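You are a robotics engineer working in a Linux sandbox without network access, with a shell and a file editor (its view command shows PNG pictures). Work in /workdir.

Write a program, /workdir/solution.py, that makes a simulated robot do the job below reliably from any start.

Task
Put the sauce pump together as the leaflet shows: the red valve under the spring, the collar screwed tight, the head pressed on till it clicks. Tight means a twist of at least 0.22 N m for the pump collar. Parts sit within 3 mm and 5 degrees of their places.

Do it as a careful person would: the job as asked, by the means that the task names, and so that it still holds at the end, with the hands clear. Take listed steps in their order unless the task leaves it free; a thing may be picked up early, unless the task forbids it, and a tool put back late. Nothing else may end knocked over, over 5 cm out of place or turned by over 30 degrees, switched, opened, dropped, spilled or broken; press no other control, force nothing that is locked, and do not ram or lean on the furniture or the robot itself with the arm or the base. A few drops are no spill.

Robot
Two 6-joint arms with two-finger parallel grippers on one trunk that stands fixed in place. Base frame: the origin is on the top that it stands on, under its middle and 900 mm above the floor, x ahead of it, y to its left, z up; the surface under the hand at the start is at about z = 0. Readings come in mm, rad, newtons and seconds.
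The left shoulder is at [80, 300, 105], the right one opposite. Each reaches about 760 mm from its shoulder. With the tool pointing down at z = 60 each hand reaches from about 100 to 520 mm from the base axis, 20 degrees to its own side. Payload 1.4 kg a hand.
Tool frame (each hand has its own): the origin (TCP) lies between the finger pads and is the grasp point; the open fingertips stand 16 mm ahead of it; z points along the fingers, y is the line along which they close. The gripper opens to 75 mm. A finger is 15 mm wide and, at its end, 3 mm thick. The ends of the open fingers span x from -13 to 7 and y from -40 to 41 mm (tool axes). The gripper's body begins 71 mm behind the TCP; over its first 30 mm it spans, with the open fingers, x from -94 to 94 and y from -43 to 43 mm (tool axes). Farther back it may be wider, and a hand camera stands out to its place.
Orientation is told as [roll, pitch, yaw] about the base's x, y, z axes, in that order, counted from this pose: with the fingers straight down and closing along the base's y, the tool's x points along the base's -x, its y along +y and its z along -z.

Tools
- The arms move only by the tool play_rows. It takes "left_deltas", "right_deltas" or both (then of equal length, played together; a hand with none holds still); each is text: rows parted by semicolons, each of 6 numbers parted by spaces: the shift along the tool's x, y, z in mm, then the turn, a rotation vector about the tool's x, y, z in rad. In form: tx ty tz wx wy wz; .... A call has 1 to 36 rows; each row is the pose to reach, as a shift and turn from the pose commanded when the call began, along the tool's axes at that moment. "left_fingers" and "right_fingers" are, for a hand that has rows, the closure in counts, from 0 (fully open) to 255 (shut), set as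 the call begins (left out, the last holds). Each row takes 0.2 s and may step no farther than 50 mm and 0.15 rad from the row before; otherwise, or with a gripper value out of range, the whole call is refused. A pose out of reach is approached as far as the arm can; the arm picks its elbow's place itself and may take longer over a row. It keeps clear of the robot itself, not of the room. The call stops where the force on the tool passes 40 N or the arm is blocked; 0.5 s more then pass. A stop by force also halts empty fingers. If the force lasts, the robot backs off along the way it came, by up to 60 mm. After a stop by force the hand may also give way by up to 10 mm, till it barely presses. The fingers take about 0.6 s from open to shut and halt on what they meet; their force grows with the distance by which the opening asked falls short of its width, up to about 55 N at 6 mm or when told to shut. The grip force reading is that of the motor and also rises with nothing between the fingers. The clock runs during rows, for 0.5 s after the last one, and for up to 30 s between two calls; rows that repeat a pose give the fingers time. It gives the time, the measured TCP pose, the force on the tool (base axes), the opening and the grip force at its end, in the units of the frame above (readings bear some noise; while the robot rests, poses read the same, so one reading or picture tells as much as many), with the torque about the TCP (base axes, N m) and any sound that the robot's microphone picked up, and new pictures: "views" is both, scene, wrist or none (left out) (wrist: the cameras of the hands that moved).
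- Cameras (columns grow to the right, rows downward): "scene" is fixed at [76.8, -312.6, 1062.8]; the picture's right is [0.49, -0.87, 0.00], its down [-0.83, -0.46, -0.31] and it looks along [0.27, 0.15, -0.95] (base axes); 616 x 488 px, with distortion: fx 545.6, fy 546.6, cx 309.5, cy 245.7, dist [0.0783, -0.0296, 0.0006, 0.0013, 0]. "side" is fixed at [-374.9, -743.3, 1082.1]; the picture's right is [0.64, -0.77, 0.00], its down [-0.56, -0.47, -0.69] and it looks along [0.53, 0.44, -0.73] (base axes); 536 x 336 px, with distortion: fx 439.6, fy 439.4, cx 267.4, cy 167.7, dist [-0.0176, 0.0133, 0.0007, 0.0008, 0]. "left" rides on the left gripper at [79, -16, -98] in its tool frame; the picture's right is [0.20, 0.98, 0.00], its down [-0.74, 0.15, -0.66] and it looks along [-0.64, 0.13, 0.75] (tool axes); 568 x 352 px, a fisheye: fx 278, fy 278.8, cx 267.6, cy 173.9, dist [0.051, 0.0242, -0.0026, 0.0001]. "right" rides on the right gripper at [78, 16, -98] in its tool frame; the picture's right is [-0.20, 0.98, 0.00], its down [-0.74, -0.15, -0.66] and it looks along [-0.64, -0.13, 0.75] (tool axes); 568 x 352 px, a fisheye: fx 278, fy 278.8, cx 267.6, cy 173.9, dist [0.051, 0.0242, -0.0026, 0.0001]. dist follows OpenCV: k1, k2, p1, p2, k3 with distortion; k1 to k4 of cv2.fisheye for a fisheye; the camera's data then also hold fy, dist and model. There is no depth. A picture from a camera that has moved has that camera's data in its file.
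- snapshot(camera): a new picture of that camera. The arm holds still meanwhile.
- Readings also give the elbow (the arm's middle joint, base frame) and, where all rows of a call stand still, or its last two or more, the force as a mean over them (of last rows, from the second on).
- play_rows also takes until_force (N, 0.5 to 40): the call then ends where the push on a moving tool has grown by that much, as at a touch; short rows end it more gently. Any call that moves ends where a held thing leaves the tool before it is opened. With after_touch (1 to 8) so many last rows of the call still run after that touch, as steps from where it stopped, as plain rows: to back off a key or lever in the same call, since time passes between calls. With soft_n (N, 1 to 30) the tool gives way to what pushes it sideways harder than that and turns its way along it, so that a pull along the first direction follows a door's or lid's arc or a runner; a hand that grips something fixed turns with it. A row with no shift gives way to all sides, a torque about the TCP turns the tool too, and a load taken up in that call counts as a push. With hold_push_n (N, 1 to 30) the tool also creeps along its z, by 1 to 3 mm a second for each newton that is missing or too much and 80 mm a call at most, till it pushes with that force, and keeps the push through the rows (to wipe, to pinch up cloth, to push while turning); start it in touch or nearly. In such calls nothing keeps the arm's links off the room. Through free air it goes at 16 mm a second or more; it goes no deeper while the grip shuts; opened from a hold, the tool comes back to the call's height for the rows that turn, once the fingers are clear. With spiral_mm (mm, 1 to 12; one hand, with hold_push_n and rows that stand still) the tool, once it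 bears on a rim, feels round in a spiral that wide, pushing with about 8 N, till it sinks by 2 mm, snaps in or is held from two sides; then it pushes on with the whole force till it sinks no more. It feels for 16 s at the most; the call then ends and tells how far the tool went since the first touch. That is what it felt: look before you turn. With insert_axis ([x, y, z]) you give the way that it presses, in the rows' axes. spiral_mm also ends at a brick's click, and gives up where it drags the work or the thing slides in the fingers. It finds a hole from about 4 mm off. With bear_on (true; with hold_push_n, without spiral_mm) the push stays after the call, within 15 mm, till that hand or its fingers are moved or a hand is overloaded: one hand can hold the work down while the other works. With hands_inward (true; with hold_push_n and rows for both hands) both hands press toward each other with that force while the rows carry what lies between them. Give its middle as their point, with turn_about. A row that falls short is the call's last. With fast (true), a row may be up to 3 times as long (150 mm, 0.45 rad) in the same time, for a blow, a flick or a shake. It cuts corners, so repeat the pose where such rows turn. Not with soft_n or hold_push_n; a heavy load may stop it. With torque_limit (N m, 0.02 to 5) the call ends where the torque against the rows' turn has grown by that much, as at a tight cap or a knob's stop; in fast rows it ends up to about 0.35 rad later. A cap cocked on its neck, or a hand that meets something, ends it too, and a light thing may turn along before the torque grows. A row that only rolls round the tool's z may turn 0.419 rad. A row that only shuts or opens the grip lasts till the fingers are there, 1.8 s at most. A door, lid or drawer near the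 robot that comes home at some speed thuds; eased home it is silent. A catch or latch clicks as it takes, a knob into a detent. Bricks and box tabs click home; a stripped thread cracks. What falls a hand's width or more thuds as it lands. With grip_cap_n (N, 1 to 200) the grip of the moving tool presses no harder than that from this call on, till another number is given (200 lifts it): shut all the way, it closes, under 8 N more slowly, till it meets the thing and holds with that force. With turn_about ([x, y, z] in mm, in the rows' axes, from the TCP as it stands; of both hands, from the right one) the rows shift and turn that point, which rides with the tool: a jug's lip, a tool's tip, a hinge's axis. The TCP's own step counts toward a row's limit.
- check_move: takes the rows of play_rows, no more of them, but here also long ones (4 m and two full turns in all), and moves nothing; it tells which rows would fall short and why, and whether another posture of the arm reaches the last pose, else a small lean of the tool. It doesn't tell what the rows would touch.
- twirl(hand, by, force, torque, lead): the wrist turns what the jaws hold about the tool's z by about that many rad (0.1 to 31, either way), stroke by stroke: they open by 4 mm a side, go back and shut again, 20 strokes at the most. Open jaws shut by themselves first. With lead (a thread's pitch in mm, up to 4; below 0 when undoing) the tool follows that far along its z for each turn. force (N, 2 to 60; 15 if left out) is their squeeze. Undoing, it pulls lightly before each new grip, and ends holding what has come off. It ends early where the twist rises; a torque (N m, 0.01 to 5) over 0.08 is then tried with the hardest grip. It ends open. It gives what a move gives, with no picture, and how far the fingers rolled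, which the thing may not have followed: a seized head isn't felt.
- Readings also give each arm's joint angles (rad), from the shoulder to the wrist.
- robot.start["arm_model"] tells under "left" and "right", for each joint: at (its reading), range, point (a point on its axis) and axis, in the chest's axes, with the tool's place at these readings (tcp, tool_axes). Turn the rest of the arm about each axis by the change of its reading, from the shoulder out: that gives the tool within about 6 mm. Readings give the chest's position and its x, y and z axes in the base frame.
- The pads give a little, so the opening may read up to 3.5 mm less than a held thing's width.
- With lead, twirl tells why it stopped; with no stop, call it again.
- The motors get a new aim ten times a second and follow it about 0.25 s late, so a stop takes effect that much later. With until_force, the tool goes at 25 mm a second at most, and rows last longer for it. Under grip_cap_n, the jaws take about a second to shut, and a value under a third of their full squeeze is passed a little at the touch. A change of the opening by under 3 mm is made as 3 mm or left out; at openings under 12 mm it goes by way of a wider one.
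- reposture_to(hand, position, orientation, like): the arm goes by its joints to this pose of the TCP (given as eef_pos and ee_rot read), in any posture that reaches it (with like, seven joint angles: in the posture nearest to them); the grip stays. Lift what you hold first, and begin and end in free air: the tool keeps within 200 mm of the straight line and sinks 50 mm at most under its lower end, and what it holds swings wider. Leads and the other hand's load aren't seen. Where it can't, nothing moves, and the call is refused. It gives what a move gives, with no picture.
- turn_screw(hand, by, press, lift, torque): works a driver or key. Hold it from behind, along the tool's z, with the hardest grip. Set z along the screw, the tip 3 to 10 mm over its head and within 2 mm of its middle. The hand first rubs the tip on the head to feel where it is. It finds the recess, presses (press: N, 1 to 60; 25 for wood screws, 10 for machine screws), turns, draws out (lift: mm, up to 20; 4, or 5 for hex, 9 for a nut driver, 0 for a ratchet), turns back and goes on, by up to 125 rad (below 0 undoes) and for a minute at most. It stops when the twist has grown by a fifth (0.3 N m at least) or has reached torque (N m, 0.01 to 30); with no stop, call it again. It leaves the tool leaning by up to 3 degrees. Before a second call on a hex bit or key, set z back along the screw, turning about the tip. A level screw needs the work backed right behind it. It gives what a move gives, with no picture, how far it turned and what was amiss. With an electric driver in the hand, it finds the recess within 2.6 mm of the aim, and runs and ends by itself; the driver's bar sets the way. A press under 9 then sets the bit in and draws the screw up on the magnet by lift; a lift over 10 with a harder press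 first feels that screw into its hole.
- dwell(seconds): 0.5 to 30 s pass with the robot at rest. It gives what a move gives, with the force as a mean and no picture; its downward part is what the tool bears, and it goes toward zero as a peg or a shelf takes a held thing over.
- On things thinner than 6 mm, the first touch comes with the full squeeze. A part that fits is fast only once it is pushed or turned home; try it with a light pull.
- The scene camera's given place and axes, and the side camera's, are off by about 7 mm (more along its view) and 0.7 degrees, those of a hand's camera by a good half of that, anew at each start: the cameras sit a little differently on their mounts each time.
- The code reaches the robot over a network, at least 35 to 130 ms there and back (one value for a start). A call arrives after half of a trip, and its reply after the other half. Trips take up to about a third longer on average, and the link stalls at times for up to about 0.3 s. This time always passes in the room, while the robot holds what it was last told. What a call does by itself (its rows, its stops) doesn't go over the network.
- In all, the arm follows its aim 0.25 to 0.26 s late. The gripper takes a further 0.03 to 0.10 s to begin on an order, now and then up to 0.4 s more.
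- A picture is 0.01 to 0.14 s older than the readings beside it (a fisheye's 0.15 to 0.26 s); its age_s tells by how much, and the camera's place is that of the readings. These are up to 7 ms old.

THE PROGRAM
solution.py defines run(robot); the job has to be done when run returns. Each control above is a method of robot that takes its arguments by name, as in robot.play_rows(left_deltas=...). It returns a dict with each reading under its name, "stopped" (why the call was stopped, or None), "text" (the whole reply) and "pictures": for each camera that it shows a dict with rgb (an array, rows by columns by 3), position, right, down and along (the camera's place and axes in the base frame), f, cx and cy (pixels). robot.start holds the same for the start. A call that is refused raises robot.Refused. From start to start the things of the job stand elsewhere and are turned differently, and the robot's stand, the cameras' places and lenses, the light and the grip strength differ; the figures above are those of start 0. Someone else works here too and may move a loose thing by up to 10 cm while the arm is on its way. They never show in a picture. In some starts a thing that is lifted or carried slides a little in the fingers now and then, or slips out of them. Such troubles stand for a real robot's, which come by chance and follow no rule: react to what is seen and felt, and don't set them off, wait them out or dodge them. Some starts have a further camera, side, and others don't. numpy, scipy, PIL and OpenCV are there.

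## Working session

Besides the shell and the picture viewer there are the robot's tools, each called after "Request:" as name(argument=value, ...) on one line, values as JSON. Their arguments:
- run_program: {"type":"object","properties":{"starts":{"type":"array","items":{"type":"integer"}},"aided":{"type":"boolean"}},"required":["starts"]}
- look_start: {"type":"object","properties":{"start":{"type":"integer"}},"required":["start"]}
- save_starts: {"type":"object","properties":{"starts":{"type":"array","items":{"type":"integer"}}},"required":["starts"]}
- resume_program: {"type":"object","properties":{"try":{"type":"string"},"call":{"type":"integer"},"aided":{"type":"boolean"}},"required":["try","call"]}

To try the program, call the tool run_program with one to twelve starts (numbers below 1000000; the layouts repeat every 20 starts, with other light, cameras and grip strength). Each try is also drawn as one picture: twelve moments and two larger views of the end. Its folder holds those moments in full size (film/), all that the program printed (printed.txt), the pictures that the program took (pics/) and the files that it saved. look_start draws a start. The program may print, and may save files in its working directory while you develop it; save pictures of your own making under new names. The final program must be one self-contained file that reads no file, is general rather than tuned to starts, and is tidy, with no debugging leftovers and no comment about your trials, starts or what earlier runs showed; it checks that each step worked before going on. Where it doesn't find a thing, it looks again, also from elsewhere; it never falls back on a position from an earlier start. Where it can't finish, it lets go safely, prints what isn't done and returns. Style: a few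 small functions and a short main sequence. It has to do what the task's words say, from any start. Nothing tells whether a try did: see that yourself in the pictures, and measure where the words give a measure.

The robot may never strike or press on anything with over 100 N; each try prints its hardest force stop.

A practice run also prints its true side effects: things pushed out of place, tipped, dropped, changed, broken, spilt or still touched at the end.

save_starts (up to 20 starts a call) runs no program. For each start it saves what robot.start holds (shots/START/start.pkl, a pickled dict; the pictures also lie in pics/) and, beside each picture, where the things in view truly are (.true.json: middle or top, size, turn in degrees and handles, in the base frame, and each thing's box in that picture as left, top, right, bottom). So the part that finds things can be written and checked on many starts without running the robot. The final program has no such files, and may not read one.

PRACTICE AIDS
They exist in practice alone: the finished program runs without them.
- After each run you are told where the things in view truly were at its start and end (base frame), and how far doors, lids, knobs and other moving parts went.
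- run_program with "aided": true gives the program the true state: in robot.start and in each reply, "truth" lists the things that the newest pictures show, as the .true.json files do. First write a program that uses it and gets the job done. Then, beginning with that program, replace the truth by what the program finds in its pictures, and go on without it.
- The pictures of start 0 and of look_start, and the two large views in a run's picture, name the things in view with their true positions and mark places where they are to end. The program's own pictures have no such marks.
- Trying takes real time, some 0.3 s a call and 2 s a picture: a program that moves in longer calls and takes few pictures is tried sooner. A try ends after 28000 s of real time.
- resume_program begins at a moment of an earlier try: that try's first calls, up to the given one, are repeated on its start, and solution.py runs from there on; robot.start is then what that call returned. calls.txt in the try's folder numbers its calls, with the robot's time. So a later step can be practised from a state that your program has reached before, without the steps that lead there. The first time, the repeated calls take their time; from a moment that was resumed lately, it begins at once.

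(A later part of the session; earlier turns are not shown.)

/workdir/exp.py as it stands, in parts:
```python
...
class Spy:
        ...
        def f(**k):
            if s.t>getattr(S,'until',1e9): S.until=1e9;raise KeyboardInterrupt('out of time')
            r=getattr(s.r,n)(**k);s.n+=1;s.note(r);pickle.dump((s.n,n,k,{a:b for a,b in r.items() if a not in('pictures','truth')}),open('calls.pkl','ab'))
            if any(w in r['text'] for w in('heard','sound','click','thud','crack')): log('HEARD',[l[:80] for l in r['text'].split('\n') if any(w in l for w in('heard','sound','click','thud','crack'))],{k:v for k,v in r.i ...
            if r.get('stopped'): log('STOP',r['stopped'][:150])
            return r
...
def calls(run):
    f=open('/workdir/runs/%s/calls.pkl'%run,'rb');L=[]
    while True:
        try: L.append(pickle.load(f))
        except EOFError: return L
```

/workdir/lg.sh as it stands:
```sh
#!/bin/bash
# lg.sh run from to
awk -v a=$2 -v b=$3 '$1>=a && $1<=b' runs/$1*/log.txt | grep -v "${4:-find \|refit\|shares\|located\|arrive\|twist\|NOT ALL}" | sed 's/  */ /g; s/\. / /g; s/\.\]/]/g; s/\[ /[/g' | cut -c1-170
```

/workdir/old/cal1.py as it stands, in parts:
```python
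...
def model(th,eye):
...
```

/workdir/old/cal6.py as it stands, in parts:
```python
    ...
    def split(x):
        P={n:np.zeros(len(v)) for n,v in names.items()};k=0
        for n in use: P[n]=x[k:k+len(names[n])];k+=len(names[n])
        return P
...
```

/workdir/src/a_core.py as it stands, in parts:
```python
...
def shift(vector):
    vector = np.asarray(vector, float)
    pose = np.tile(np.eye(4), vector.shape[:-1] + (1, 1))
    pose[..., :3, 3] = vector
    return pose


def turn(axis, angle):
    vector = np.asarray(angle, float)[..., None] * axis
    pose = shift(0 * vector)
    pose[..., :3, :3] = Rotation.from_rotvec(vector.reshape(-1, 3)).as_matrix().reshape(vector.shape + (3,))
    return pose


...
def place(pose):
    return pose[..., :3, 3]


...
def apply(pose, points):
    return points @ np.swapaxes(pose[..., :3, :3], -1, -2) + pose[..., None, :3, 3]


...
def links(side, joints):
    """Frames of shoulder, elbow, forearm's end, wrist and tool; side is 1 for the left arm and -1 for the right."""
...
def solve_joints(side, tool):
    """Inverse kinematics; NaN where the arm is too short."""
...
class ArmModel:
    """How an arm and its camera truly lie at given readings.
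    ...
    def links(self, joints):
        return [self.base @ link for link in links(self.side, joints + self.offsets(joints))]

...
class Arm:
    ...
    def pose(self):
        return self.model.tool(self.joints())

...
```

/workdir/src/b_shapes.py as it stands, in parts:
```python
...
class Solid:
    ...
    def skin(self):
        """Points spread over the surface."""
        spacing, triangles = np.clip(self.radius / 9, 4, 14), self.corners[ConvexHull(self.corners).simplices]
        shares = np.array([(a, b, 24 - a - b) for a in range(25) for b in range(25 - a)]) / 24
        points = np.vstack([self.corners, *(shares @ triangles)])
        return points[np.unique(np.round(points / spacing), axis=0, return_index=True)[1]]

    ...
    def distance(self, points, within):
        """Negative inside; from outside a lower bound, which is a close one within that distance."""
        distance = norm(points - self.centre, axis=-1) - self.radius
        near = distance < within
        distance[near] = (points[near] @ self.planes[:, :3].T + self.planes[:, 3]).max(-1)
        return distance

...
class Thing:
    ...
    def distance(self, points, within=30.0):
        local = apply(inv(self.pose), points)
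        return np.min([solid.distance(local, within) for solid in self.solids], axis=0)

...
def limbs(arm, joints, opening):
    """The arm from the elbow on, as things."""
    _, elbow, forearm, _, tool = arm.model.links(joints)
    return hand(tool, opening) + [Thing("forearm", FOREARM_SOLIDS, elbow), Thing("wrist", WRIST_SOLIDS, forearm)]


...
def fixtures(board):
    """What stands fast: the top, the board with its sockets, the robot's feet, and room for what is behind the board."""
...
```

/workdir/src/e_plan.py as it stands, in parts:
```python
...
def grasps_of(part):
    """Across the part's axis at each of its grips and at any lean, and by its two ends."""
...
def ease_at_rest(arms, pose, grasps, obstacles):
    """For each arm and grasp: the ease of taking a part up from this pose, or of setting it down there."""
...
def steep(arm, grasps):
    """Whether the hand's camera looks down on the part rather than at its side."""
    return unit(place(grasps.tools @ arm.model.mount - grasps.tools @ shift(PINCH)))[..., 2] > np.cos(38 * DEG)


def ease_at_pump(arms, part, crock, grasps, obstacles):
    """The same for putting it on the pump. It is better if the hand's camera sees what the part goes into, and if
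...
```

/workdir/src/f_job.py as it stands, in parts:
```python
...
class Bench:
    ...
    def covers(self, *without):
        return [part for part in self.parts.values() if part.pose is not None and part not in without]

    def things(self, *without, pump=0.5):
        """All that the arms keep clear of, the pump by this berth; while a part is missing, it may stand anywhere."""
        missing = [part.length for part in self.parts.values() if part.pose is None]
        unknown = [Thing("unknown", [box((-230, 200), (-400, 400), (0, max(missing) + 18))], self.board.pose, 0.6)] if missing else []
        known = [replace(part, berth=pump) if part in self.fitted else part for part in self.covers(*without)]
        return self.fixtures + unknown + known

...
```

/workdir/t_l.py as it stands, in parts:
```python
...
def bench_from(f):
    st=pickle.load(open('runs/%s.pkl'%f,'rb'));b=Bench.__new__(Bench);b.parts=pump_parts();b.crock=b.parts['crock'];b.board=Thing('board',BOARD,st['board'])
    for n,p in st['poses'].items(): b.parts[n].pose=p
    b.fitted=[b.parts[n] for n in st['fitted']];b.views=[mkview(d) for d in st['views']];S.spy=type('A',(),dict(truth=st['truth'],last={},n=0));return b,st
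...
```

```bash
cd /workdir; grep -n "MOUNT\|TROUBLE" runs/046_start179/log.txt | sed 's/  */ /g' | cut -c1-120; ./lg.sh 046_start179 170 520 | head -120
```

```text
22: 72 MOUNT lid cpu 65 t 158 mem 248
40: 117 MOUNT barrel cpu 69 t 251 mem 248
58: 181 MOUNT valve cpu 73 t 324 mem 248
83: 265 MOUNT spring cpu 114 t 505 mem 367
87: 276 TROUBLE something is in the fingers' way
161: 492 TROUBLE the fingers did not close on the part as they should
241: 802 TROUBLE the spring is not where it was
242: 802 TROUBLE the spring would not go into its place
 175 lower f24 left 5.5 maxF 28 [-0.7 1.3 -2.9] off [2.7 -4 ]
 179 watch d219 down 32 off-y 1
 181 INSPECT 0.32/0.53 [-0.2 0.1 35.4] t0.1 y-88.8 TRUE [0 -1 35] t2 dy-126 L [0 0 94] t0 dy1 crock 6] t0 y160 err [2 -1.6 3.6] T t0 y159
 181 MOUNT valve cpu 73 t 324 mem 248
 181 BRING
 181 plan valve False left score 17.57 lean 45 h 17 end t90 [346 415 21] t0 y91 err [0.4 1.6 1.3] T t0 y134
 187 approach left valve 0.64 [-2.2 -3.1 0.6]
 190 closed 19.60 21.00
 191 SET_DOWN
 202 lower f5 left 8.3 maxF 8 [-1.8 1.5 2.7] off [-1.6 -2.7]
 214 BRING
 214 plan valve True left score 9.22 lean 55 h 17 end t0 [368 149 25] t91 y-88 err [0.2 -1.3 3.1] T t90 y-180
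 221 approach left valve 0.64 [-0.3 0.6 -1.2]
 225 closed 19.20 21.00
 231 watch d194 down 30 off-y 40
 233 sight barrel 0.48/0.56 at [-0 0.3 14.5] t1.2 dp [0.2 0.6 -1.9] dt [-0.8 0.7 -0.1] TRUE [-1 0 144] t2 dy-122 
 237 sight barrel 0.44/0.54 at [1.1 -0.8 2.1] t1.1 dp [0.1 0.3 -1 ] dt [-0.9 -0.5 0.3] TRUE [0 0 132] t4 dy-123 
 240 sight barrel 0.45/0.55 at [1 -0.4 4.7] t2.1 dp [-0 -0.1 -0.3] dt [-0.7 -0.6 -0 ] TRUE [0 0 135] t5 dy-123 
 250 lower f13 left 0.4 maxF 13 [-1.2 1.1 -0.3] off [-0.4 -0.4]
 252 sight barrel 0.39/0.52 at [-0.8 -0.2 -5 ] t2.0 dp [0.1 0.3 0.6] dt [0.9 0.6 -1 ] TRUE [0 -1 125] t3 dy-122 L [0 0 94] t0 dy0
 252 ENTER True
 263 lower f16 left 4.3 maxF 18 [-2.2 -0.4 -1 ] off [0.7 -0.4]
 265 MOUNT spring cpu 114 t 505 mem 367
 265 BRING
 265 plan spring False left score 26.49 lean 35 h 42 end t0 [473 -138 34] t0 y90 err [0.7 0.1 -0.5] T t0 y82
 271 approach left spring 0.61 [0 -0.1 0.4]
 276 TROUBLE something is in the fingers' way
 276 FREE_HANDS
 280 SURVEY
 316 LID 0.50/0.37 [-0.5 -1 95.9] t1.1 y0.2 TRUE [0 -1 94] t0 dy0 stand 4] t0 y159 err [1.3 -1.1 1.7] T t0 y159
 316 pump [263 32 66] t0 y160 err [2 -1.9 3.6] T t0 y159
 316 BRING
 316 plan spring False left score 28.69 lean 35 h 25 end t0 [472 -137 35] t1 y90 err [0.4 1.4 0.2] T t0 y82
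 322 approach left spring 0.53 [2 -0.6 3 ]
 325 closed 18.60 20.00
 326 SET_DOWN
 336 lower f5 left 11.3 maxF 19 [-2.5 -0.6 9.4] off [-2 0.9]
 344 BRING
 344 plan spring True left score 7.35 lean 55 h 42 end t0 [292 354 39] t1 y91 err [-1.4 -0.4 4.1] T t0 y78
 348 approach left spring 0.60 [-0.9 -0.6 -0.9]
 351 closed 17.60 20.00
 356 watch d198 down 29 off-y 40
 358 sight barrel 0.27/0.63 0.26/0.62 at [-3.8 3 16.3] t0.9 dp [-0.6 -1.6 0.7] dt [-0.7 -0 -0.4] TRUE [-5 -5 145] t2 dy-158 
 361 sight barrel 0.29/0.62 0.31/0.61 at [1.5 1.2 13.9] t1.5 dp [0 0.2 0.2] dt [-0.9 -0.6 0.4] TRUE [-1 0 143] t2 dy-157 
 365 sight barrel 0.30/0.63 0.30/0.63 at [-0.7 -2.6 15.4] t2.0 dp [-0.3 -1 0.3] dt [-1 0.1 -0.2] TRUE [1 -2 144] t4 dy-158 
 369 sight barrel 0.29/0.62 0.31/0.63 at [1 1.9 14.5] t1.3 dp [0.3 0.8 0.2] dt [0.9 0.1 -0 ] TRUE [-2 0 143] t3 dy-157 
 372 sight barrel 0.32/0.63 at [0.9 0.3 15.1] t1.3 dp [-0.1 -0.2 -0.1] dt [-0.2 -0.6 0.2] TRUE [0 -1 144] t3 dy-157 
 385 lower f15 left 10.5 maxF 17 [1.7 -0.7 1.3] off [1.9 -5.2]
 387 sight barrel 0.29/0.58 0.30/0.58 at [-4.9 -3.1 1.8] t2.6 dp [0 -0.2 0.4] dt [0.5 0.3 -1 ] TRUE [1 -5 130] t2 dy-157 L [0 0 94] t0 dy0
 387 ENTER False
 392 sight barrel 0.28/0.60 0.26/0.60 at [0.5 1.6 3.7] t0.1 dp [0 0.5 0.1] dt [-0.4 -0.5 0.5] TRUE [-2 0 132] t3 dy-158 
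 395 sight barrel 0.26/0.60 0.21/0.60 at [0.1 2.6 3.7] t0.1 dp [-0.1 -0.2 -0 ] dt [0.3 0.1 0 ] TRUE [-3 0 132] t3 dy-158 
 398 sight barrel 0.27/0.62 0.26/0.62 at [1.2 -0.9 7 ] t0.8 dp [0.3 0.9 0.5] dt [-0.3 -0.3 -0.2] TRUE [0 -1 135] t4 dy-158 
 401 sight barrel 0.29/0.61 0.29/0.60 at [-0.2 0.9 4.4] t0.7 dp [-0.2 -0.1 -0.2] dt [-0 0.1 0.4] TRUE [-2 -2 133] t4 dy-158 
 412 lower f17 left 7.8 maxF 17 [-2.6 1.9 -0.6] off [0.5 -1 ]
 414 sight barrel 0.23/0.59 0.25/0.59 at [-2.7 -0.9 -1.7] t2.2 dp [-0.2 -0.8 0.3] dt [0.7 -0.5 -0.2] TRUE [1 -4 127] t3 dy-158 L [0 -1 94] t0 dy0
 414 ENTER False
 419 sight barrel 0.23/0.60 0.26/0.61 at [1.7 -1.7 2.3] t1.0 dp [0.3 1.5 0 ] dt [-0.7 0.3 0.4] TRUE [1 -2 131] t4 dy-158 
 422 sight barrel 0.27/0.59 0.28/0.59 at [1.5 -0.8 5 ] t1.8 dp [0.2 0.5 0.2] dt [-0.1 -0.7 -0.1] TRUE [0 -2 134] t4 dy-158 
 426 sight barrel 0.33/0.60 at [-1.5 0.3 5.1] t1.0 dp [-0.2 -0.3 0.4] dt [0.4 0.5 -0.6] TRUE [-1 -4 134] t2 dy-157 
 429 sight barrel 0.32/0.59 at [-0.4 -0.2 5.8] t1.0 dp [0 0.2 0.2] dt [0 0 -0.3] TRUE [0 -3 134] t1 dy-157 
 440 lower f19 left 12.5 maxF 18 [-3.1 0.2 -1.4] off [-1.7 -1 ]
 442 sight barrel 0.32/0.58 at [-1.9 0.4 1.4] t4.3 dp [-0.1 0.2 -0.4] dt [-0.4 -0.4 0.7] TRUE [0 -3 130] t2 dy-157 L [0 -1 94] t0 dy0
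 442 ENTER False
 447 sight barrel 0.28/0.59 0.30/0.59 at [1.6 -1.5 4 ] t1.3 dp [0.3 0.9 -0.2] dt [0.2 0 0.3] TRUE [1 -2 133] t4 dy-158 
 450 sight barrel 0.28/0.60 0.27/0.60 at [0.3 1.3 5.8] t1.4 dp [0 -0.3 0.6] dt [-0.6 -0.2 -0.6] TRUE [-2 -2 134] t4 dy-158 
 462 lower f21 left -2.2 maxF 15 [1.6 0.5 1.5] off [0.2 -0.4]
 464 sight barrel 0.25/0.53 0.23/0.54 at [-0.3 0.9 -11.8] t2.0 dp [0.2 0.6 -0.1] dt [0.8 0.5 -0.5] TRUE [-1 -2 117] t0 dy-157 L [0 -1 94] t0 dy0
 464 ENTER True
 482 lower f29 left 3.6 maxF 30 [1.5 2.6 4.2] off [-1.5 -3.5]
 484 PUSH_AGAIN
 489 approach right spring 0.31 [0.7 -2.4 -1.6]
 492 TROUBLE the fingers did not close on the part as they should
 492 FREE_HANDS
 496 SURVEY
```

```bash
cd /workdir; cat t_l.py; ls runs/046_start171/l*.pkl; ./lg.sh 046_start179 496 810 | head -70
```

```text
# replay a locate dump: python t_l.py 045_start150/l0158_head
from exp import *
def bench_from(f):
    st=pickle.load(open('runs/%s.pkl'%f,'rb'));b=Bench.__new__(Bench);b.parts=pump_parts();b.crock=b.parts['crock'];b.board=Thing('board',BOARD,st['board'])
    for n,p in st['poses'].items(): b.parts[n].pose=p
    b.fitted=[b.parts[n] for n in st['fitted']];b.views=[mkview(d) for d in st['views']];S.spy=type('A',(),dict(truth=st['truth'],last={},n=0));return b,st
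def show(b,p,pose,n=8,half=55):
    cov=b.covers(p);V=best_views(b.views,place(pose@shift(p.middle)),cov,n)
    return [overlay(v,[p.at(pose)],centre(p,pose),half,300,cov+[b.board]) for v in V]
if __name__=='__main__':
    b,st=bench_from(sys.argv[1]);name=sys.argv[1].split('_')[-1].replace('ring',' ring');p=b.parts[name];p.pose=None;t0=time.time()
    F=find(b.views,p,b.board,b.covers())
    for q,s in F[:3]: print(round(s,2),vs(p,q))
    print(time.time()-t0,tr(p,F[0][0]))
    cv2.imwrite('v/a.jpg',mont(show(b,p,F[0][0]),4))
runs/046_start171/l0203_barrel.pkl
runs/046_start171/l0343_plunger.pkl
runs/046_start171/l0343_spring.pkl
runs/046_start171/l0458_spring.pkl
runs/046_start171/l0531_plunger.pkl
runs/046_start171/l0632_plunger.pkl
runs/046_start171/l0787_plunger.pkl
 496 SURVEY
 531 LID 0.53/0.40 [-0.6 -1.1 95.5] t1.2 y0.1 TRUE [0 0 94] t0 dy0 stand 4] t0 y159 err [0.7 -0.7 1.7] T t0 y159
 531 pump [263 30 65] t0 y159 err [1.6 -1.6 3.2] T t0 y159
 531 PUSH_AGAIN
 536 approach left spring 0.35 [-0.3 1.2 -0.5]
 539 closed 17.60 20.00
 553 lower f29 left 3.0 maxF 30 [-1.9 4.8 2.9] off [1.4 -0.1]
 555 PUSH_AGAIN
 558 approach left spring 0.38 [-2.1 -2.5 1.8]
 561 closed 17.60 20.00
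 576 lower f29 left 4.2 maxF 29 [1.9 5.8 3.9] off [-1.5 -3.6]
 578 BRING
 578 plan spring True left score 9.57 lean 55 h 42 end t0 [260 25 139] t5 y160 err [0.2 -2.8 4.7] T t0 y2
 581 approach left spring 0.43 [0.1 0.7 -0 ]
 584 closed 17.60 20.00
 589 watch d198 down 29 off-y 40
 591 sight barrel 0.27/0.62 0.36/0.62 at [8.3 -0.2 20.8] t2.2 dp [1.8 5 -1.1] dt [-2 -2.2 0.8] TRUE [1 4 150] t6 dy-158 
 595 sight barrel 0.30/0.59 0.32/0.60 at [-2.2 -1.2 15.1] t1.1 dp [-0.2 -1.6 0.4] dt [0 -0.1 -1 ] TRUE [-1 -5 144] t4 dy-158 
 598 sight barrel 0.31/0.59 at [-0.3 -1.9 15.6] t1.0 dp [0.2 0.3 0.2] dt [-0.1 0.3 -0.3] TRUE [1 -3 144] t4 dy-157 
 601 sight barrel 0.30/0.60 at [-0.9 -0.5 15.1] t1.3 dp [-0.4 -1.1 0.7] dt [0.3 -0.4 -0.2] TRUE [0 -3 143] t4 dy-157 
 614 lower f15 left 11.9 maxF 15 [-1.8 0.3 1.9] off [-0.9 -2.3]
 616 sight barrel 0.26/0.58 0.34/0.58 at [-1.3 1.7 -0.8] t1.1 dp [-0.1 1.3 -2.6] dt [-0.3 -0.1 0.2] TRUE [-3 -2 131] t4 dy-159 L [0 -1 94] t0 dy0
 616 ENTER False
 621 sight barrel 0.31/0.59 at [-0.4 -2 8.5] t0.3 dp [0.1 0.1 1.2] dt [-0.2 -0.6 -0.7] TRUE [1 -3 138] t3 dy-158 
 624 sight barrel 0.33/0.58 at [-0.5 1 2.3] t1.2 dp [-0 0.6 -0.9] dt [0.2 0.7 0.8] TRUE [-1 -2 133] t2 dy-158 
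 627 sight barrel 0.33/0.59 at [0.5 -1.1 8.1] t0.7 dp [0.4 0.3 1.3] dt [-0.1 -0.6 -0.8] TRUE [1 -2 138] t2 dy-157 
 632 lower f17 left -0.4 maxF 1 [1.4 0.1 0.3] off [0.7 1 ]
 634 sight barrel 0.26/0.53 0.28/0.52 at [-0.2 1.3 -11.8] t1.2 dp [-0 -0.1 -0.8] dt [0.9 0.8 0.7] TRUE [-1 -2 119] t2 dy-158 L [0 -1 94] t0 dy0
 634 ENTER True
 655 lower f29 left 4.2 maxF 25 [-0.7 0.2 1.6] off [-2.3 -3.4]
 657 PUSH_AGAIN
 662 approach left spring 0.35 [-3.1 0.2 0.8]
 665 closed 17.60 20.00
 679 lower f29 left 4.2 maxF 30 [-2 5.3 4.4] off [0.3 -1.6]
 681 PUSH_AGAIN
 684 approach left spring 0.30 [-3.6 0.5 0.9]
 687 closed 17.80 20.00
 701 lower f29 left 4.5 maxF 30 [-1.1 5.5 2.5] off [-0.2 -0.8]
 703 PUSH_AGAIN
 706 approach left spring 0.36 [-1.8 -1.4 1 ]
 709 closed 17.60 20.00
 723 lower f29 left 3.8 maxF 29 [0.1 3.9 2.3] off [-0.4 -0.9]
 725 BRING
 725 plan spring True left score 9.59 lean 55 h 42 end t0 [258 23 136] t5 y160 err [0.5 -1.8 4.5] T t0 y2
 728 approach left spring 0.38 [0.6 0.5 -0.5]
 731 closed 17.60 20.00
 736 watch d188 down 31 off-y 42
 738 sight barrel 0.27/0.62 0.37/0.62 at [7.9 0.8 15.9] t8.2 dp [0.1 4.5 -3.1] dt [-1.9 -3.1 1.2] TRUE [0 3 147] t5 dy-159 
 742 sight barrel 0.29/0.59 0.32/0.59 at [-0.7 0.1 16.9] t1.9 dp [-0.1 -0.6 1.2] dt [-0.2 -0.5 -1.3] TRUE [-2 -2 147] t5 dy-159 
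 755 lower f15 left 10.5 maxF 15 [-0.2 0.5 0.1] off [-1.2 -3.8]
 757 sight barrel 0.29/0.56 0.30/0.55 at [-4.6 -1 -0 ] t4.1 dp [-0 -0.1 -0.2] dt [0.1 -0.2 0.3] TRUE [0 -6 130] t4 dy-158 L [0 -1 94] t0 dy0
 757 ENTER False
 762 sight barrel 0.35/0.58 at [-1.4 -0 1.7] t1.3 dp [-0.5 -0.9 -1.5] dt [-0.2 -0.2 1.2] TRUE [-1 -2 134] t4 dy-159 
 765 sight barrel 0.30/0.60 at [1.1 -0.3 3.8] t1.6 dp [0.5 1.3 -0.2] dt [-0.1 -0.1 -0.2] TRUE [-1 -1 137] t5 dy-159 
 778 lower f17 left 5.4 maxF 19 [-0.6 0.4 1.5] off [0 -1.1]
 780 sight barrel 0.27/0.58 0.28/0.59 at [-1.6 -0.6 -3.4] t3.2 dp [0 -0.1 0.1] dt [1.1 0.4 -1.1] TRUE [0 -1 130] t5 dy-159 L [0 0 94] t0 dy0
 780 ENTER True
 795 lower f29 left 37.2 maxF 23 [-1.3 -0.1 -1.1] off [-2 -2.7]
 797 PUSH_AGAIN
 802 TROUBLE the spring is not where it was
 802 TROUBLE the spring would not go into its place
 802 OOPS ['File "solution 16 run', 'g_work 388 mount', 'g_work 384 persist'] dev.Trouble: the spring would not go into its place
 805 END lid [0 -1 94] t0 dy0; barrel [0 -1 34] t0 dy-126; valve [0 -1 81] t1 dy-119; spring [2 9 123] t35 dy-159; plunger [167 -27 0] t0 dy110; collar [69 208 -0] t0 dy-
```

```bash
cd /workdir; cat > t_c2.py <<'E'
from exp import *
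run,a,b=sys.argv[1],int(sys.argv[2]),int(sys.argv[3])
for n,c,k,r in calls(run):
    if a<=n<=b:
        s='left' if 'left_deltas' in k else 'right' if 'right_deltas' in k else None
        if c=='play_rows':
            rows=k[s+'_deltas'].split(';');print(n,s,len(rows),np.array(rows[-1].split(),float),{x:y for x,y in k.items() if 'deltas' not in x},r[s+'_eef_pos'],'F',r[s+'_ft_force'],'op',r[s+'_opening'],(r['stopped'] or '')[:110])
        elif c=='check_move': print(n,c,r['text'][:100])
        else: print(n,c,k)
E
python t_c2.py 046_start179 270 278; grep -h -B4 "TROUBLE" runs/046_start177/log.txt runs/046_start178/log.txt runs/046_start160/log.txt | grep -v 'find \|refit\|shares\|located\|arrive\|twist' | sed 's/  */ /g' | cut -c1-150
```

```text
270 left 19 [-82.18 -56.7  145.32  -0.27  -0.28   0.93] {'left_fingers': 0} [446.8, -114.4, 109.4] F [-1.2, 0.8, 0.4] op 74.2 
271 snapshot {'camera': 'left'}
272 left 5 [ 6.12 -3.37 39.99  0.02  0.03 -0.04] {'left_fingers': 136} [461.1, -128.4, 74.0] F [-2.0, 2.2, 0.3] op 35.2 
273 left 5 [-5.91  0.5  14.72 -0.02 -0.02  0.03] {} [469.1, -138.6, 64.8] F [-3.4, 3.5, -1.0] op 35.2 
274 left 2 [ 0.43  2.18 -3.57 -0.    0.   -0.  ] {'soft_n': 30} [468.1, -135.5, 61.3] F [0.9, 0.8, -0.8] op 35.2 
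275 left 2 [-4.51  0.52 -3.05 -0.   -0.01 -0.  ] {'soft_n': 30} [472.0, -138.8, 71.8] F [1.5, -2.2, 0.8] op 35.2 
276 left 2 [10.23 -0.71  3.93  0.    0.03  0.  ] {'soft_n': 30} [465.2, -132.7, 57.0] F [3.9, -3.7, 2.0] op 35.2 
277 left 2 [-0. -0.  0. -0.  0.  0.] {} [465.0, -132.5, 57.3] F [2.6, -4.0, 0.9] op 35.2 
278 left 4 [-0. -0.  0. -0.  0.  0.] {'left_fingers': 84} [464.5, -133.4, 57.1] F [-1.3, 1.0, -0.8] op 50.2 
 366 BRING
 366 plan valve True left score 5.41 lean 55 h 17 end t0 [337. 155. 27.] t93 y86 err [-1.2 -0.2 4.9] T t90 y3
 373 approach left valve 0.61 [ 2.6 1. -2.2]
 375 TROUBLE something is in the fingers' way
--
 415 BRING
 415 plan valve True left score 3.76 lean 55 h 17 end t0 [337. 154. 26.] t93 y86 err [-1.2 -0.8 4.2] T t90 y3
 421 approach left valve 0.61 [ 2.1 0.1 -1.3]
 423 TROUBLE something is in the fingers' way
--
 543 NOT ALLOWED left left hand would fall short: row 11, 12, 13, 14 (row 11: the arm would meet the robot's body; short by 3.0 mm and 0.087 rad; anot
 544 NOT ALLOWED left left hand would fall short: row 11, 12, 13, 14 (row 11: the arm would meet the robot's body; short by 3.0 mm and 0.087 rad; anot
 545 NOT ALLOWED left left hand would fall short: row 11, 12, 13, 14 (row 11: the arm would meet the robot's body; short by 3.0 mm and 0.087 rad; anot
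 547 STOP stopped in row 20 (left hand): the arm was blocked (forearm on something outside); the commanded pose is now the measured one
 547 TROUBLE the left arm was stopped on its way
--
 589 NOT ALLOWED left left hand would fall short: row 23, 24, 25 (row 23: the arm would meet the robot's body; short by 12.0 mm and 0.192 rad; no clea
 590 NOT ALLOWED left left hand would fall short: row 23, 24, 25 (row 23: the arm would meet the robot's body; short by 12.0 mm and 0.192 rad; no clea
 591 NOT ALLOWED left left hand would fall short: row 23, 24, 25 (row 23: the arm would meet the robot's body; short by 12.0 mm and 0.192 rad; no clea
 592 NOT ALLOWED left left hand would fall short: row 23, 24, 25 (row 23: the arm would meet the robot's body; short by 12.0 mm and 0.192 rad; no clea
 594 TROUBLE the left arm was stopped on its way
--
 589 STOP stopped in row 3 (left hand): the arm was blocked (forearm on something outside); the commanded pose is now the measured one
 590 STOP stopped in row 2 (left hand): the arm was blocked (forearm on something outside); the commanded pose is now the measured one
 591 STOP stopped in row 2 (left hand): the arm was blocked (forearm on something outside); the commanded pose is now the measured one
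 592 STOP stopped in row 2 (left hand): the arm was blocked (forearm on something outside); the commanded pose is now the measured one
 592 TROUBLE something is in the fingers' way
--
 632 BRING
 632 plan first ring True right score 19.39 lean 35 h 13 end t0 [ 447. -183. 19.] t3 y90 err [-1.1 -0.6 0.6] T t0 y33
 635 approach right first ring 0.57 [ 0.2 0.1 -0.4]
 638 closed 22.10 24.00
 641 TROUBLE the left arm has no free way
--
 609 lower f33 left 14.1 maxF 34 [-3.1 0.8 7.8] off [1.5 0.3]
 613 watch d221 down 31 off-y 5
 615 INSPECT 0.23/0.51 0.22/0.52 [ 0.2 0.2 104.4] t2.2 y-105.3 TRUE [ 1. -2. 102.] t2 dy76 L [ 0. 0. 94.] t0 dy0 crock 5.] t0 y143 err [ 2.7 -0.7 2.6]
 615 PUSH_AGAIN
 622 TROUBLE the plunger is not where it was
--
1043 approach left head 0.35 [1.7 0.1 1.3]
1046 closed 33.30 34.00
1051 watch d191 down 1 off-y 5
1053 sight plunger 0.23/0.33 0.27/0.35 at [-1.3 -4.9 16.5] t5.6 y-33.9 dp [ 5.3 -5.7 1.2] dt [ 2.6 -0.3 0.1] TRUE [ 4. -2. 213.] t3 dy-22 tt1.2 [ 2. 0
1053 TROUBLE a place is out of the left arm's reach
--
1108 BRING
1108 plan head True left score 18.70 lean 45 h 18 end t0 [301. 80. 25.] t2 y-170 err [-1. 0.5 1.3] T t0 y-171
1114 approach left head 0.31 [2.2 1.4 1.5]
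1116 TROUBLE something is in the fingers' way
```

```bash
cd /workdir; cat > t_c2.py <<'E'
from exp import *
run,a,b=sys.argv[1],int(sys.argv[2]),int(sys.argv[3])
for n,c,k,r in calls(run):
    if a<=n<=b:
        s='left' if 'left_deltas' in k else 'right' if 'right_deltas' in k else None
        if c=='play_rows':
            rows=k[s+'_deltas'].split(';');print(n,s[0],len(rows),np.array(rows[-1].split(),float).round(2).tolist()[:3],[y for x,y in k.items() if 'deltas' not in x],r[s+'_eef_pos'],'F',r[s+'_ft_force'],'q',np.round(r[s+'_joint angles'],2).tolist(),r[s+'_opening'],(r['stopped'] or '')[:70])
        elif c=='check_move': print(n,c,r['text'][:100])
        else: print(n,c,k)
E
python t_c2.py 046_start179 272 276; python t_c2.py 046_start177 372 376;python t_c2.py 046_start177 546 548; python t_c2.py 046_start177 593 594; python t_c2.py 046_start178 584 593;  python t_c2.py 046_start160 1113 1117
```

```text
272 l 5 [6.12, -3.37, 39.99] [136] [461.1, -128.4, 74.0] F [-2.0, 2.2, 0.3] q [0.82, 0.93, 0.0, 0.76, 0.83, 1.58, 0.05] 35.2 
273 l 5 [-5.91, 0.5, 14.72] [] [469.1, -138.6, 64.8] F [-3.4, 3.5, -1.0] q [0.82, 0.99, 0.0, 0.68, 0.83, 1.58, 0.04] 35.2 
274 l 2 [0.44, 2.18, -3.57] [30] [468.1, -135.5, 61.3] F [0.9, 0.8, -0.8] q [0.82, 0.99, 0.0, 0.7, 0.83, 1.58, 0.04] 35.2 
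275 l 2 [-4.51, 0.52, -3.05] [30] [472.0, -138.8, 71.8] F [1.5, -2.2, 0.8] q [0.82, 0.99, 0.0, 0.66, 0.83, 1.58, 0.04] 35.2 
276 l 2 [10.23, -0.71, 3.93] [30] [465.2, -132.7, 57.0] F [3.9, -3.7, 2.0] q [0.82, 0.98, 0.0, 0.72, 0.83, 1.58, 0.04] 35.2 
372 l 23 [0.25, -249.26, 104.23] [0] [321.2, 204.6, 62.8] F [-0.9, -0.6, 1.1] q [0.13, -0.21, 0.0, 2.32, 0.71, 0.96, -1.36] 74.5 
373 snapshot {'camera': 'left'}
374 l 5 [5.51, 4.43, 37.81] [133] [331.2, 183.5, 33.6] F [0.3, 0.0, 1.7] q [0.22, -0.12, 0.0, 2.37, 0.51, 0.99, -1.25] 35.5 
375 l 5 [0.55, 1.89, 15.24] [] [331.3, 180.4, 23.9] F [-7.9, 12.3, 24.8] q [0.24, -0.08, 0.0, 2.38, 0.48, 1.01, -1.21] 35.5 
376 l 2 [0.0, 0.0, 0.0] [] [331.3, 180.4, 23.9] F [-6.9, 12.2, 25.6] q [0.24, -0.08, 0.0, 2.38, 0.48, 1.01, -1.21] 35.5 
546 l 22 [0.5, 83.19, -5.34] [0] [193.1, 287.7, 121.8] F [0.8, -0.2, 0.0] q [0.8, -0.37, 0.0, 2.27, 1.39, 2.13, 0.02] 75.0 
547 l 22 [-83.42, -38.06, -8.22] [0] [228.9, 270.3, 118.8] F [-1.4, 0.7, 3.1] q [1.17, -0.01, 0.0, 2.44, 1.4, 2.43, -0.66] 75.0 stopped in row 20 (left hand): the arm was blocked (forearm on somethi
548 l 2 [0.0, 0.0, -0.0] [] [228.8, 270.4, 118.6] F [-0.2, 0.0, 3.7] q [1.17, -0.01, 0.0, 2.44, 1.4, 2.43, -0.66] 75.0 
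593 l 25 [201.84, -177.18, 28.93] [0] [231.7, 386.3, 128.0] F [1.3, 0.2, 0.5] q [0.07, -0.27, 0.0, 2.16, 1.24, 2.05, -0.57] 75.0 
594 l 25 [-84.33, -140.65, -45.32] [0] [231.5, 248.1, 96.7] F [2.7, -3.7, 7.5] q [1.3, -0.29, 0.0, 2.61, 1.13, 2.44, -1.01] 74.5 
584 r 30 [442.43, -186.63, -385.95] [0] [61.1, -561.5, 239.0] F [1.0, -1.0, 1.1] q [-1.56, -0.18, 0.0, 1.53, 1.35, 1.58, 0.0] 75.0 
585 check_move every row is in reach
586 l 28 [-113.58, -267.39, 204.35] [0] [412.8, -169.0, 96.8] F [-0.8, -0.1, 0.2] q [0.92, 0.81, 0.0, 0.92, 0.7, 1.61, 0.19] 75.0 
587 snapshot {'camera': 'left'}
588 l 5 [11.66, 8.21, 40.85] [122] [429.4, -180.5, 61.6] F [-4.4, 5.2, -0.2] q [0.91, 0.95, 0.0, 0.8, 0.71, 1.61, 0.19] 38.9 
589 l 5 [0.09, -0.09, 16.32] [] [431.1, -181.2, 71.2] F [-2.5, 4.6, -0.3] q [0.91, 0.95, 0.0, 0.76, 0.73, 1.62, 0.17] 38.9 stopped in row 3 (left hand): the arm was blocked (forearm on somethin
590 l 2 [8.58, 0.41, 23.86] [30] [430.5, -178.3, 79.6] F [-4.4, 4.9, -0.8] q [0.92, 0.95, 0.0, 0.73, 0.77, 1.62, 0.16] 38.9 stopped in row 2 (left hand): the arm was blocked (forearm on somethin
591 l 2 [12.18, -2.1, 32.2] [30] [429.3, -177.7, 82.2] F [0.8, -1.2, 0.5] q [0.92, 0.95, 0.0, 0.71, 0.79, 1.62, 0.16] 38.9 stopped in row 2 (left hand): the arm was blocked (forearm on somethin
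592 l 2 [12.72, -1.67, 35.13] [30] [427.7, -171.7, 86.8] F [-2.2, 2.1, -0.5] q [0.92, 0.95, 0.0, 0.68, 0.84, 1.64, 0.15] 38.9 stopped in row 2 (left hand): the arm was blocked (forearm on somethin
593 l 2 [-0.0, -0.0, 0.0] [] [428.8, -173.3, 88.4] F [-1.9, 2.5, -1.5] q [0.92, 0.95, 0.0, 0.69, 0.83, 1.64, 0.16] 38.9 
1113 l 19 [317.87, -107.44, -49.89] [0] [263.3, 45.3, 71.6] F [-0.3, 1.3, -1.2] q [1.18, 0.04, 0.0, 2.11, 0.73, 2.38, 1.24] 75.0 
1114 snapshot {'camera': 'left'}
1115 l 5 [4.78, 2.97, 35.79] [88] [288.8, 52.6, 45.4] F [0.5, 0.9, 1.7] q [1.09, 0.08, 0.0, 2.17, 0.54, 2.34, 1.09] 48.9 
1116 l 5 [-0.05, -1.07, 12.98] [] [298.8, 58.3, 40.3] F [-5.5, 0.9, 10.2] q [1.06, 0.09, 0.0, 2.19, 0.48, 2.34, 1.02] 49.2 
1117 l 2 [0.0, 0.0, 0.0] [] [299.8, 57.9, 40.8] F [-3.7, 1.3, 9.3] q [1.06, 0.09, 0.0, 2.19, 0.48, 2.35, 1.03] 49.2 
```

```bash
cd /workdir; cat > t_x.py <<'E'
from t_l import *
def state(run,n):
    fs=[f for f in sorted(glob.glob('runs/%s/b*.pkl'%run)) if int(f.split('/b')[-1][:4])<=n];b,st=bench_from(fs[-1][5:-4]);b.fixtures=fixtures(b.board)
    return b,st
def probe(run,ns,s):
    C={c[0]:c[3] for c in calls(run)}
    for n in ns:
        b,st=state(run,n);m=st['models'][s];model=ArmModel(SIDES[s],m[0],m[1]);r=C[n]
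        q=np.array(r[s+'_joint angles'])[[0,1,3,4,5,6]];roll,pitch,h=r[s+'_ee_rot']
        q=solve_joints(SIDES[s],shift(r[s+'_eef_pos'])@turn(Z,h)@turn(Y,pitch)@turn(X,roll)@turn(Y,np.pi))
        arm=type('A',(),dict(model=model));L=limbs(arm,q[None],r[s+'_opening'])+[Thing('upper',UPPER_ARM_SOLIDS,model.links(q[None])[0])]
        out=[]
        for l in L:
            for t in b.fixtures+b.covers():
                if t.name=='feet' and l.name=='upper': continue
                for so in l.solids:
                    P=apply(l.pose[0],so.skin);d=t.distance(P,40);i=d.argmin()
                    if d[i]<22: out.append('%s-%s %.0f %s'%(l.name,t.name,d[i],so.skin[i].round()))
        print(run,n,out,place(b.crock.pose).round())
probe('046_start179',[273,274,276],'left');probe('046_start178',[588,589,592],'left');probe('046_start177',[547,594,375],'left');probe('046_start160',[1116],'left')
E
python t_x.py
```

```text
046_start179 273 ['finger-spring 7 [ 6.  0. 15.]', 'finger-spring 9 [ 6. -0. 15.]'] [262.  33.  15.]
046_start179 274 ['finger-spring 8 [-9.  0. -3.]', 'finger-spring 7 [-9.  0. -3.]'] [262.  33.  15.]
046_start179 276 ['finger-spring 8 [-6.  0. 15.]', 'finger-spring 7 [-6. -0. 15.]'] [262.  33.  15.]
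046_start178 588 ['finger-board 20 [ 6.  0. 15.]', 'finger-first ring 12 [ 6.  0. 15.]', 'finger-board 20 [ 6. -0. 15.]', 'finger-first ring 9 [ 6. -0. 15.]', 'upper-plunger 4 [ 42.  32. 248.]'] [259. 119.  14.]
046_start178 589 ['finger-first ring 16 [ 6.  0. 15.]', 'finger-behind 22 [-27.  -5.  -9.]', 'finger-first ring 15 [ 6. -0. 15.]', 'upper-plunger 4 [ 42.  32. 248.]'] [259. 119.  14.]
046_start178 592 ['upper-plunger 4 [ 42.  48. 248.]'] [259. 119.  14.]
046_start177 547 [] [243.  33.  16.]
046_start177 594 [] [243.  33.  16.]
046_start177 375 ['finger-board 10 [ 6.  0. 15.]', 'finger-top 14 [ 6. -0. 15.]', 'finger-board 2 [ 6. -0. 15.]', 'palm-crock 21 [-99. -47. -52.]', 'palm-lid 20 [-99. -47. -52.]', 'body-board 18 [ 98. -36. -80.]'] [242.  34.  15.]
046_start160 1116 ['finger-board 17 [ 6.  0. 15.]', 'finger-board 16 [ 6. -0. 15.]', 'body-board 10 [ 98. -36. -80.]'] [ 239. -179.   16.]
```

```bash
cd /workdir; cat t_p.py; cat > t_x.py <<'E'
from t_l import *
def full(f):
    b,st=bench_from(f);b.fixtures=fixtures(b.board);b.whim=0
    class A: pass
    b.arms=[]
    for n,s in SIDES.items():
        a=A();a.name,a.side=n,s;m=st['models'][n];a.model=ArmModel(s,m[0],m[1]);b.arms.append(a)
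    return b,st
if __name__=='__main__':
  b,st=full(sys.argv[1]);p=b.parts[sys.argv[1].split('_')[-1].replace('ring',' ring')];G=grasps_of(p);T=b.things(p)
  E=ease_at_pump(b.arms,p,b.crock.pose,G,T);R=ease_at_rest(b.arms,p.pose,G,T)
  lean=np.round(np.arctan2(G.tools[0,:,0,2],-G.tools[0,:,2,2])/DEG);h=place(G.tools[0]@shift(PINCH))[:,2]
  print(place(b.crock.pose),place(p.pose),place(b.board.pose))
  for k in range(len(lean)):
    if np.isfinite(E[:,:,k]).any(): print('h%.0f lean %.0f steep %d'%(h[k],lean[k],steep(b.arms[0],G)[0,k]),'pump',E[:,:,k].max(1),(E[:,:,k]>-50).sum(1),'rest',R[:,:,k].max(1),(R[:,:,k]>-50).sum(1))
E
python t_x.py 046_start179/b0181_valve
```

```text
# offline: find all parts in stored views of 20..39 (cached), then plan all carries
from t_col import *
from t_f import pick,err
from multiprocessing import Pool
ORDER=['crock','lid','barrel','collar','head','first ring','second ring','valve','spring']
def bench_of(s):
    V,st=load(s);b=Bench(Fake(pickle.load(open('shots/%d/start.pkl'%(s%20),'rb'))));b.board=Thing('board',BOARD,st['board']);b.fixtures=fixtures(b.board)
    for n,a in b.rig.arms.items():
        m=st['models'][n];a.drawn_mount=m[0];a.model=ArmModel(a.side,m[0],m[1]);a.read_joints=parked(a)
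    f='v/poses%d.pkl'%s
    if not os.path.exists(f):
        V=pick(V,s);b.parts['plunger'].pose=b.board.pose@shift(PLUNGER_SOCKET);sc={}
        for n in ORDER:
            r=find(V,b.parts[n],b.board,b.covers());b.parts[n].pose,sc[n]=r[0]
        pickle.dump(({n:p.pose for n,p in b.parts.items()},sc),open(f,'wb'))
    P,sc=pickle.load(open(f,'rb'))
    for n,p in P.items(): b.parts[n].pose=p
    g=gauge(st);bad=[]
    for n in ORDER:
        p=b.parts[n];e=min((err(p,p.pose,t,g) for t in(st['truth']['rings'] if 'ring' in n.split() else [tru(st,n)])),key=lambda e:norm(e[0]))
        if norm(e[0])>6 or abs(e[1])>8: bad.append('%s(%.2f) %.0fmm %.0fdeg'%(n,sc[n],norm(e[0]),e[1]))
    return b,bad
def one(s):
    b,bad=bench_of(s);out=[]
    for p in list(b.parts.values())[1:]:
        t0=time.process_time();txt=''
        try:
            for k in range(3):
                c,ok=plan_carry(b,p);txt+='%s%.0f/%.0f%s'%(c.arm.name[0],c.score,np.arccos(-c.tool[2,2])/DEG,'' if ok else '>%.0f>'%(tilt(c.end)/DEG))
                if ok: break
                p.pose=c.end if tilt(c.end)>1 else resting(p,shift(place(c.end))@turn(Z,yaw(c.end)),b.board)
        except Trouble as e: txt+='FAIL t%.0f'%(tilt(p.pose)/DEG)
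        out.append('%s %s%s'%(p.name[:3],txt,' (%.0fs)'%(time.process_time()-t0) if time.process_time()-t0>6 else ''));p.pose=b.crock.pose@shift(p.seat*Z);b.fitted.append(p)
    print(s,'; '.join(out),bad or '',flush=True)
if __name__=='__main__': Pool(2).map(one,eval(sys.argv[1]),1)
[263.01  32.37  15.54] [346.35 414.6   13.31] [352.24 127.44  -0.  ]
h17 lean -55 steep 1 pump [1.76 1.59] [1 1] rest [-inf -inf] [0 0]
h17 lean -45 steep 1 pump [-115.13 -115.25] [0 0] rest [7.17 -inf] [1 0]
h17 lean -35 steep 1 pump [-115.1  -115.04] [0 0] rest [ 7.5 -inf] [5 0]
h17 lean -25 steep 1 pump [-113.83 -115.19] [0 0] rest [7.83 -inf] [6 0]
h17 lean 15 steep 0 pump [-109.76    -inf] [0 0] rest [-122.93    -inf] [0 0]
h17 lean 25 steep 0 pump [-107.8  -107.94] [0 0] rest [7.83 -inf] [9 0]
h17 lean 35 steep 0 pump [-108.31 -108.28] [0 0] rest [ 7.5 -inf] [10  0]
h17 lean 45 steep 0 pump [-108.82 -108.79] [0 0] rest [7.17 -inf] [11  0]
h17 lean 55 steep 0 pump [-109.33 -109.3 ] [0 0] rest [3.81 -inf] [2 0]
h17 lean 65 steep 0 pump [-109.84 -109.8 ] [0 0] rest [-inf -inf] [0 0]
h17 lean 75 steep 0 pump [-110.34 -110.3 ] [0 0] rest [-inf -inf] [0 0]
h17 lean 85 steep 0 pump [-111.   -111.08] [0 0] rest [-inf -inf] [0 0]
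h17 lean 95 steep 0 pump [ -inf -123.] [0 0] rest [-inf -inf] [0 0]
h15 lean -45 steep 1 pump [-115.13 -115.25] [0 0] rest [7.07 -inf] [1 0]
h15 lean -35 steep 1 pump [-115.1  -115.04] [0 0] rest [ 7.5 -inf] [5 0]
h15 lean -25 steep 1 pump [-113.83 -115.19] [0 0] rest [7.83 -inf] [6 0]
h15 lean 15 steep 0 pump [-109.76    -inf] [0 0] rest [-126.49    -inf] [0 0]
h15 lean 25 steep 0 pump [-107.8  -107.94] [0 0] rest [7.83 -inf] [9 0]
h15 lean 35 steep 0 pump [-108.31 -108.28] [0 0] rest [ 7.5 -inf] [9 0]
h15 lean 55 steep 0 pump [-109.33 -109.3 ] [0 0] rest [-143.09    -inf] [0 0]
h15 lean 65 steep 0 pump [-109.84 -109.8 ] [0 0] rest [-inf -inf] [0 0]
h15 lean 75 steep 0 pump [-110.34 -110.3 ] [0 0] rest [-inf -inf] [0 0]
h15 lean 85 steep 0 pump [-111.   -111.08] [0 0] rest [-inf -inf] [0 0]
h15 lean 95 steep 0 pump [ -inf -123.] [0 0] rest [-inf -inf] [0 0]
```

```bash
cd /workdir; ls runs/046_start177/ | head -30 | tr '\n' ' '; ls runs/046_start177/film runs/046_start177/pics | head -30 | tr '\n' ' '; grep -h "NOT ALLOWED" runs/046*/log.txt | sed 's/.*row [0-9]*: //' | cut -c1-40 | sort | uniq -c; ./lg.sh 046_start177 455 600 'find \|refit\|shares\|arrive\|twist' | cut -c1-140
```

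```text
b0166_lid.pkl b0184_insert.pkl b0222_barrel.pkl b0235_insert.pkl b0283_valve.pkl b0475_insert.pkl b0509_spring.pkl b0652_insert.pkl b0721_plunger.pkl b0734_insert.pkl b0790_collar.pkl b0804_insert.pkl b0886_screw.pkl calls.pkl calls.txt film film.png k0415.pkl k0462.pkl k0585.pkl k0633.pkl k0790.pkl l0154_firstring.pkl l0166_secondring.pkl l0166_spring.pkl l0166_valve.pkl l0311_valve.pkl l0336_valve.pkl l0366_valve.pkl l0415_valve.pkl runs/046_start177/film: 00_0s.png 01_40s.png 02_94s.png 03_180s.png 04_334s.png 05_552s.png 06_903s.png 07_1086s.png 08_1310s.png 09_1492s.png 10_1842s.png 11_2102s.png  runs/046_start177/pics: 000_left.json 000_left.png 000_right.json 000_right.png 000_scene.json 000_scene.png 000_side.json 000_side.png 005_scene.json 005_scene.png 007_left.json 007_left.png 010_left.json 010_left.png 012_left.json       2 the arm can't take that pose from this p
     20 the arm would meet the robot's body; sho
 462 LID 0.44/0.40 [0.4 0.2 95.5] t1.4 y-1.1 TRUE [0 0 94] t0 dy-1 stand 65] t0 y-67 err [1.4 0.5 2.8] T t0 y-68
 462 pump [242 35 66] t0 y-68 err [1.2 0.1 4.3] T t0 y-68
 462 located valve [337 154 26] t91 y90 err [-1.2 -1.1 3.5] T t90 y3
 462 BRING
 462 plan valve True left score 10.92 lean 55 h 17 end t0 [337 154 26] t91 y90 err [-1.2 -1.1 3.5] T t90 y3
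 468 approach left valve 0.64 [2 0.5 -1.3]
 471 closed 19.20 21.00
 477 watch d185 down 34 off-y 49
 479 sight barrel 0.48/0.51 at [2.6 -0.6 16.6] t1.6 dp [0 0.3 -1.2] dt [1 0.1 -0.2] TRUE [-4 -1 146] t176 dy-55 
 483 sight barrel 0.44/0.50 at [-1.9 -0.7 3.9] t0.9 dp [0.1 0.4 -0.8] dt [-1.2 -1.6 0.5] TRUE [0 1 134] t179 dy-56 
 486 sight barrel 0.43/0.51 at [-1.1 -0.3 4.4] t1.2 dp [-0.1 -0.1 0.1] dt [-0 -0.1 -0.2] TRUE [-1 0 134] t179 dy-56 
 496 lower f13 left 4.3 maxF 14 [-2.7 0.9 0.6] off [0.8 -1.3]
 498 sight barrel 0.43/0.51 at [0.5 1.4 -1.9] t2.2 dp [0 0 -0.1] dt [1.1 -0.6 -0.8] TRUE [-1 -2 128] t176 dy-56 L [0 0 94] t0 dy0
 498 ENTER True
 507 lower f16 left 11.8 maxF 17 [1.9 6.1 1.9] off [-1 -1]
 509 MOUNT spring cpu 331 t 1272 mem 381
 509 BRING
 509 plan spring False right score 26.55 lean 35 h 42 end t0 [240 -65 36] t0 y90 err [0.4 -0.8 0.8] T t0 y-144
 514 approach right spring 0.51 [-2.3 2.1 2.9]
 518 closed 18.60 20.00
 519 SET_DOWN
 529 lower f5 left 12.5 maxF 5 [0.7 3.9 2.6] off [0.5 -1.5]
 540 located spring [256 227 38] t2 y0 err [-0.3 0.9 2.9] T t0 y132
 540 BRING
 540 plan spring True left score 6.26 lean 55 h 42 end t0 [256 227 38] t2 y0 err [-0.3 0.9 2.9] T t0 y132
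 541 NOT ALLOWED left left hand would fall short: row 11, 12, 13, 14 (row 11: the arm would meet the robot's body; short by 3.0 mm and 0.087
 542 NOT ALLOWED left left hand would fall short: row 11, 12, 13, 14 (row 11: the arm would meet the robot's body; short by 3.0 mm and 0.087
 543 NOT ALLOWED left left hand would fall short: row 11, 12, 13, 14 (row 11: the arm would meet the robot's body; short by 3.0 mm and 0.087
 544 NOT ALLOWED left left hand would fall short: row 11, 12, 13, 14 (row 11: the arm would meet the robot's body; short by 3.0 mm and 0.087
 545 NOT ALLOWED left left hand would fall short: row 11, 12, 13, 14 (row 11: the arm would meet the robot's body; short by 3.0 mm and 0.087
 547 STOP stopped in row 20 (left hand): the arm was blocked (forearm on something outside); the commanded pose is now the measured one
 547 TROUBLE the left arm was stopped on its way
 547 FREE_HANDS
 549 SURVEY
 585 LID 0.47/0.50 [-2.8 1.5 95.7] t1.5 y1.2 TRUE [1 0 94] t0 dy0 stand 5] t0 y-65 err [-1.1 1.4 2.8] T t0 y-64
 585 pump [238 37 67] t0 y-64 err [2 1.2 4.5] T t0 y-64
 585 located spring [255 227 37] t1 y0 err [-0.7 0.9 2.4] T t0 y132
 585 BRING
 585 plan spring True left score 5.09 lean 55 h 42 end t0 [255 227 37] t1 y0 err [-0.7 0.9 2.4] T t0 y132
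 588 NOT ALLOWED left left hand would fall short: row 23, 24, 25 (row 23: the arm would meet the robot's body; short by 12.0 mm and 0.192 ra
 589 NOT ALLOWED left left hand would fall short: row 23, 24, 25 (row 23: the arm would meet the robot's body; short by 12.0 mm and 0.192 ra
 590 NOT ALLOWED left left hand would fall short: row 23, 24, 25 (row 23: the arm would meet the robot's body; short by 12.0 mm and 0.192 ra
 591 NOT ALLOWED left left hand would fall short: row 23, 24, 25 (row 23: the arm would meet the robot's body; short by 12.0 mm and 0.192 ra
 592 NOT ALLOWED left left hand would fall short: row 23, 24, 25 (row 23: the arm would meet the robot's body; short by 12.0 mm and 0.192 ra
 594 TROUBLE the left arm was stopped on its way
 594 FREE_HANDS
 596 SURVEY
```

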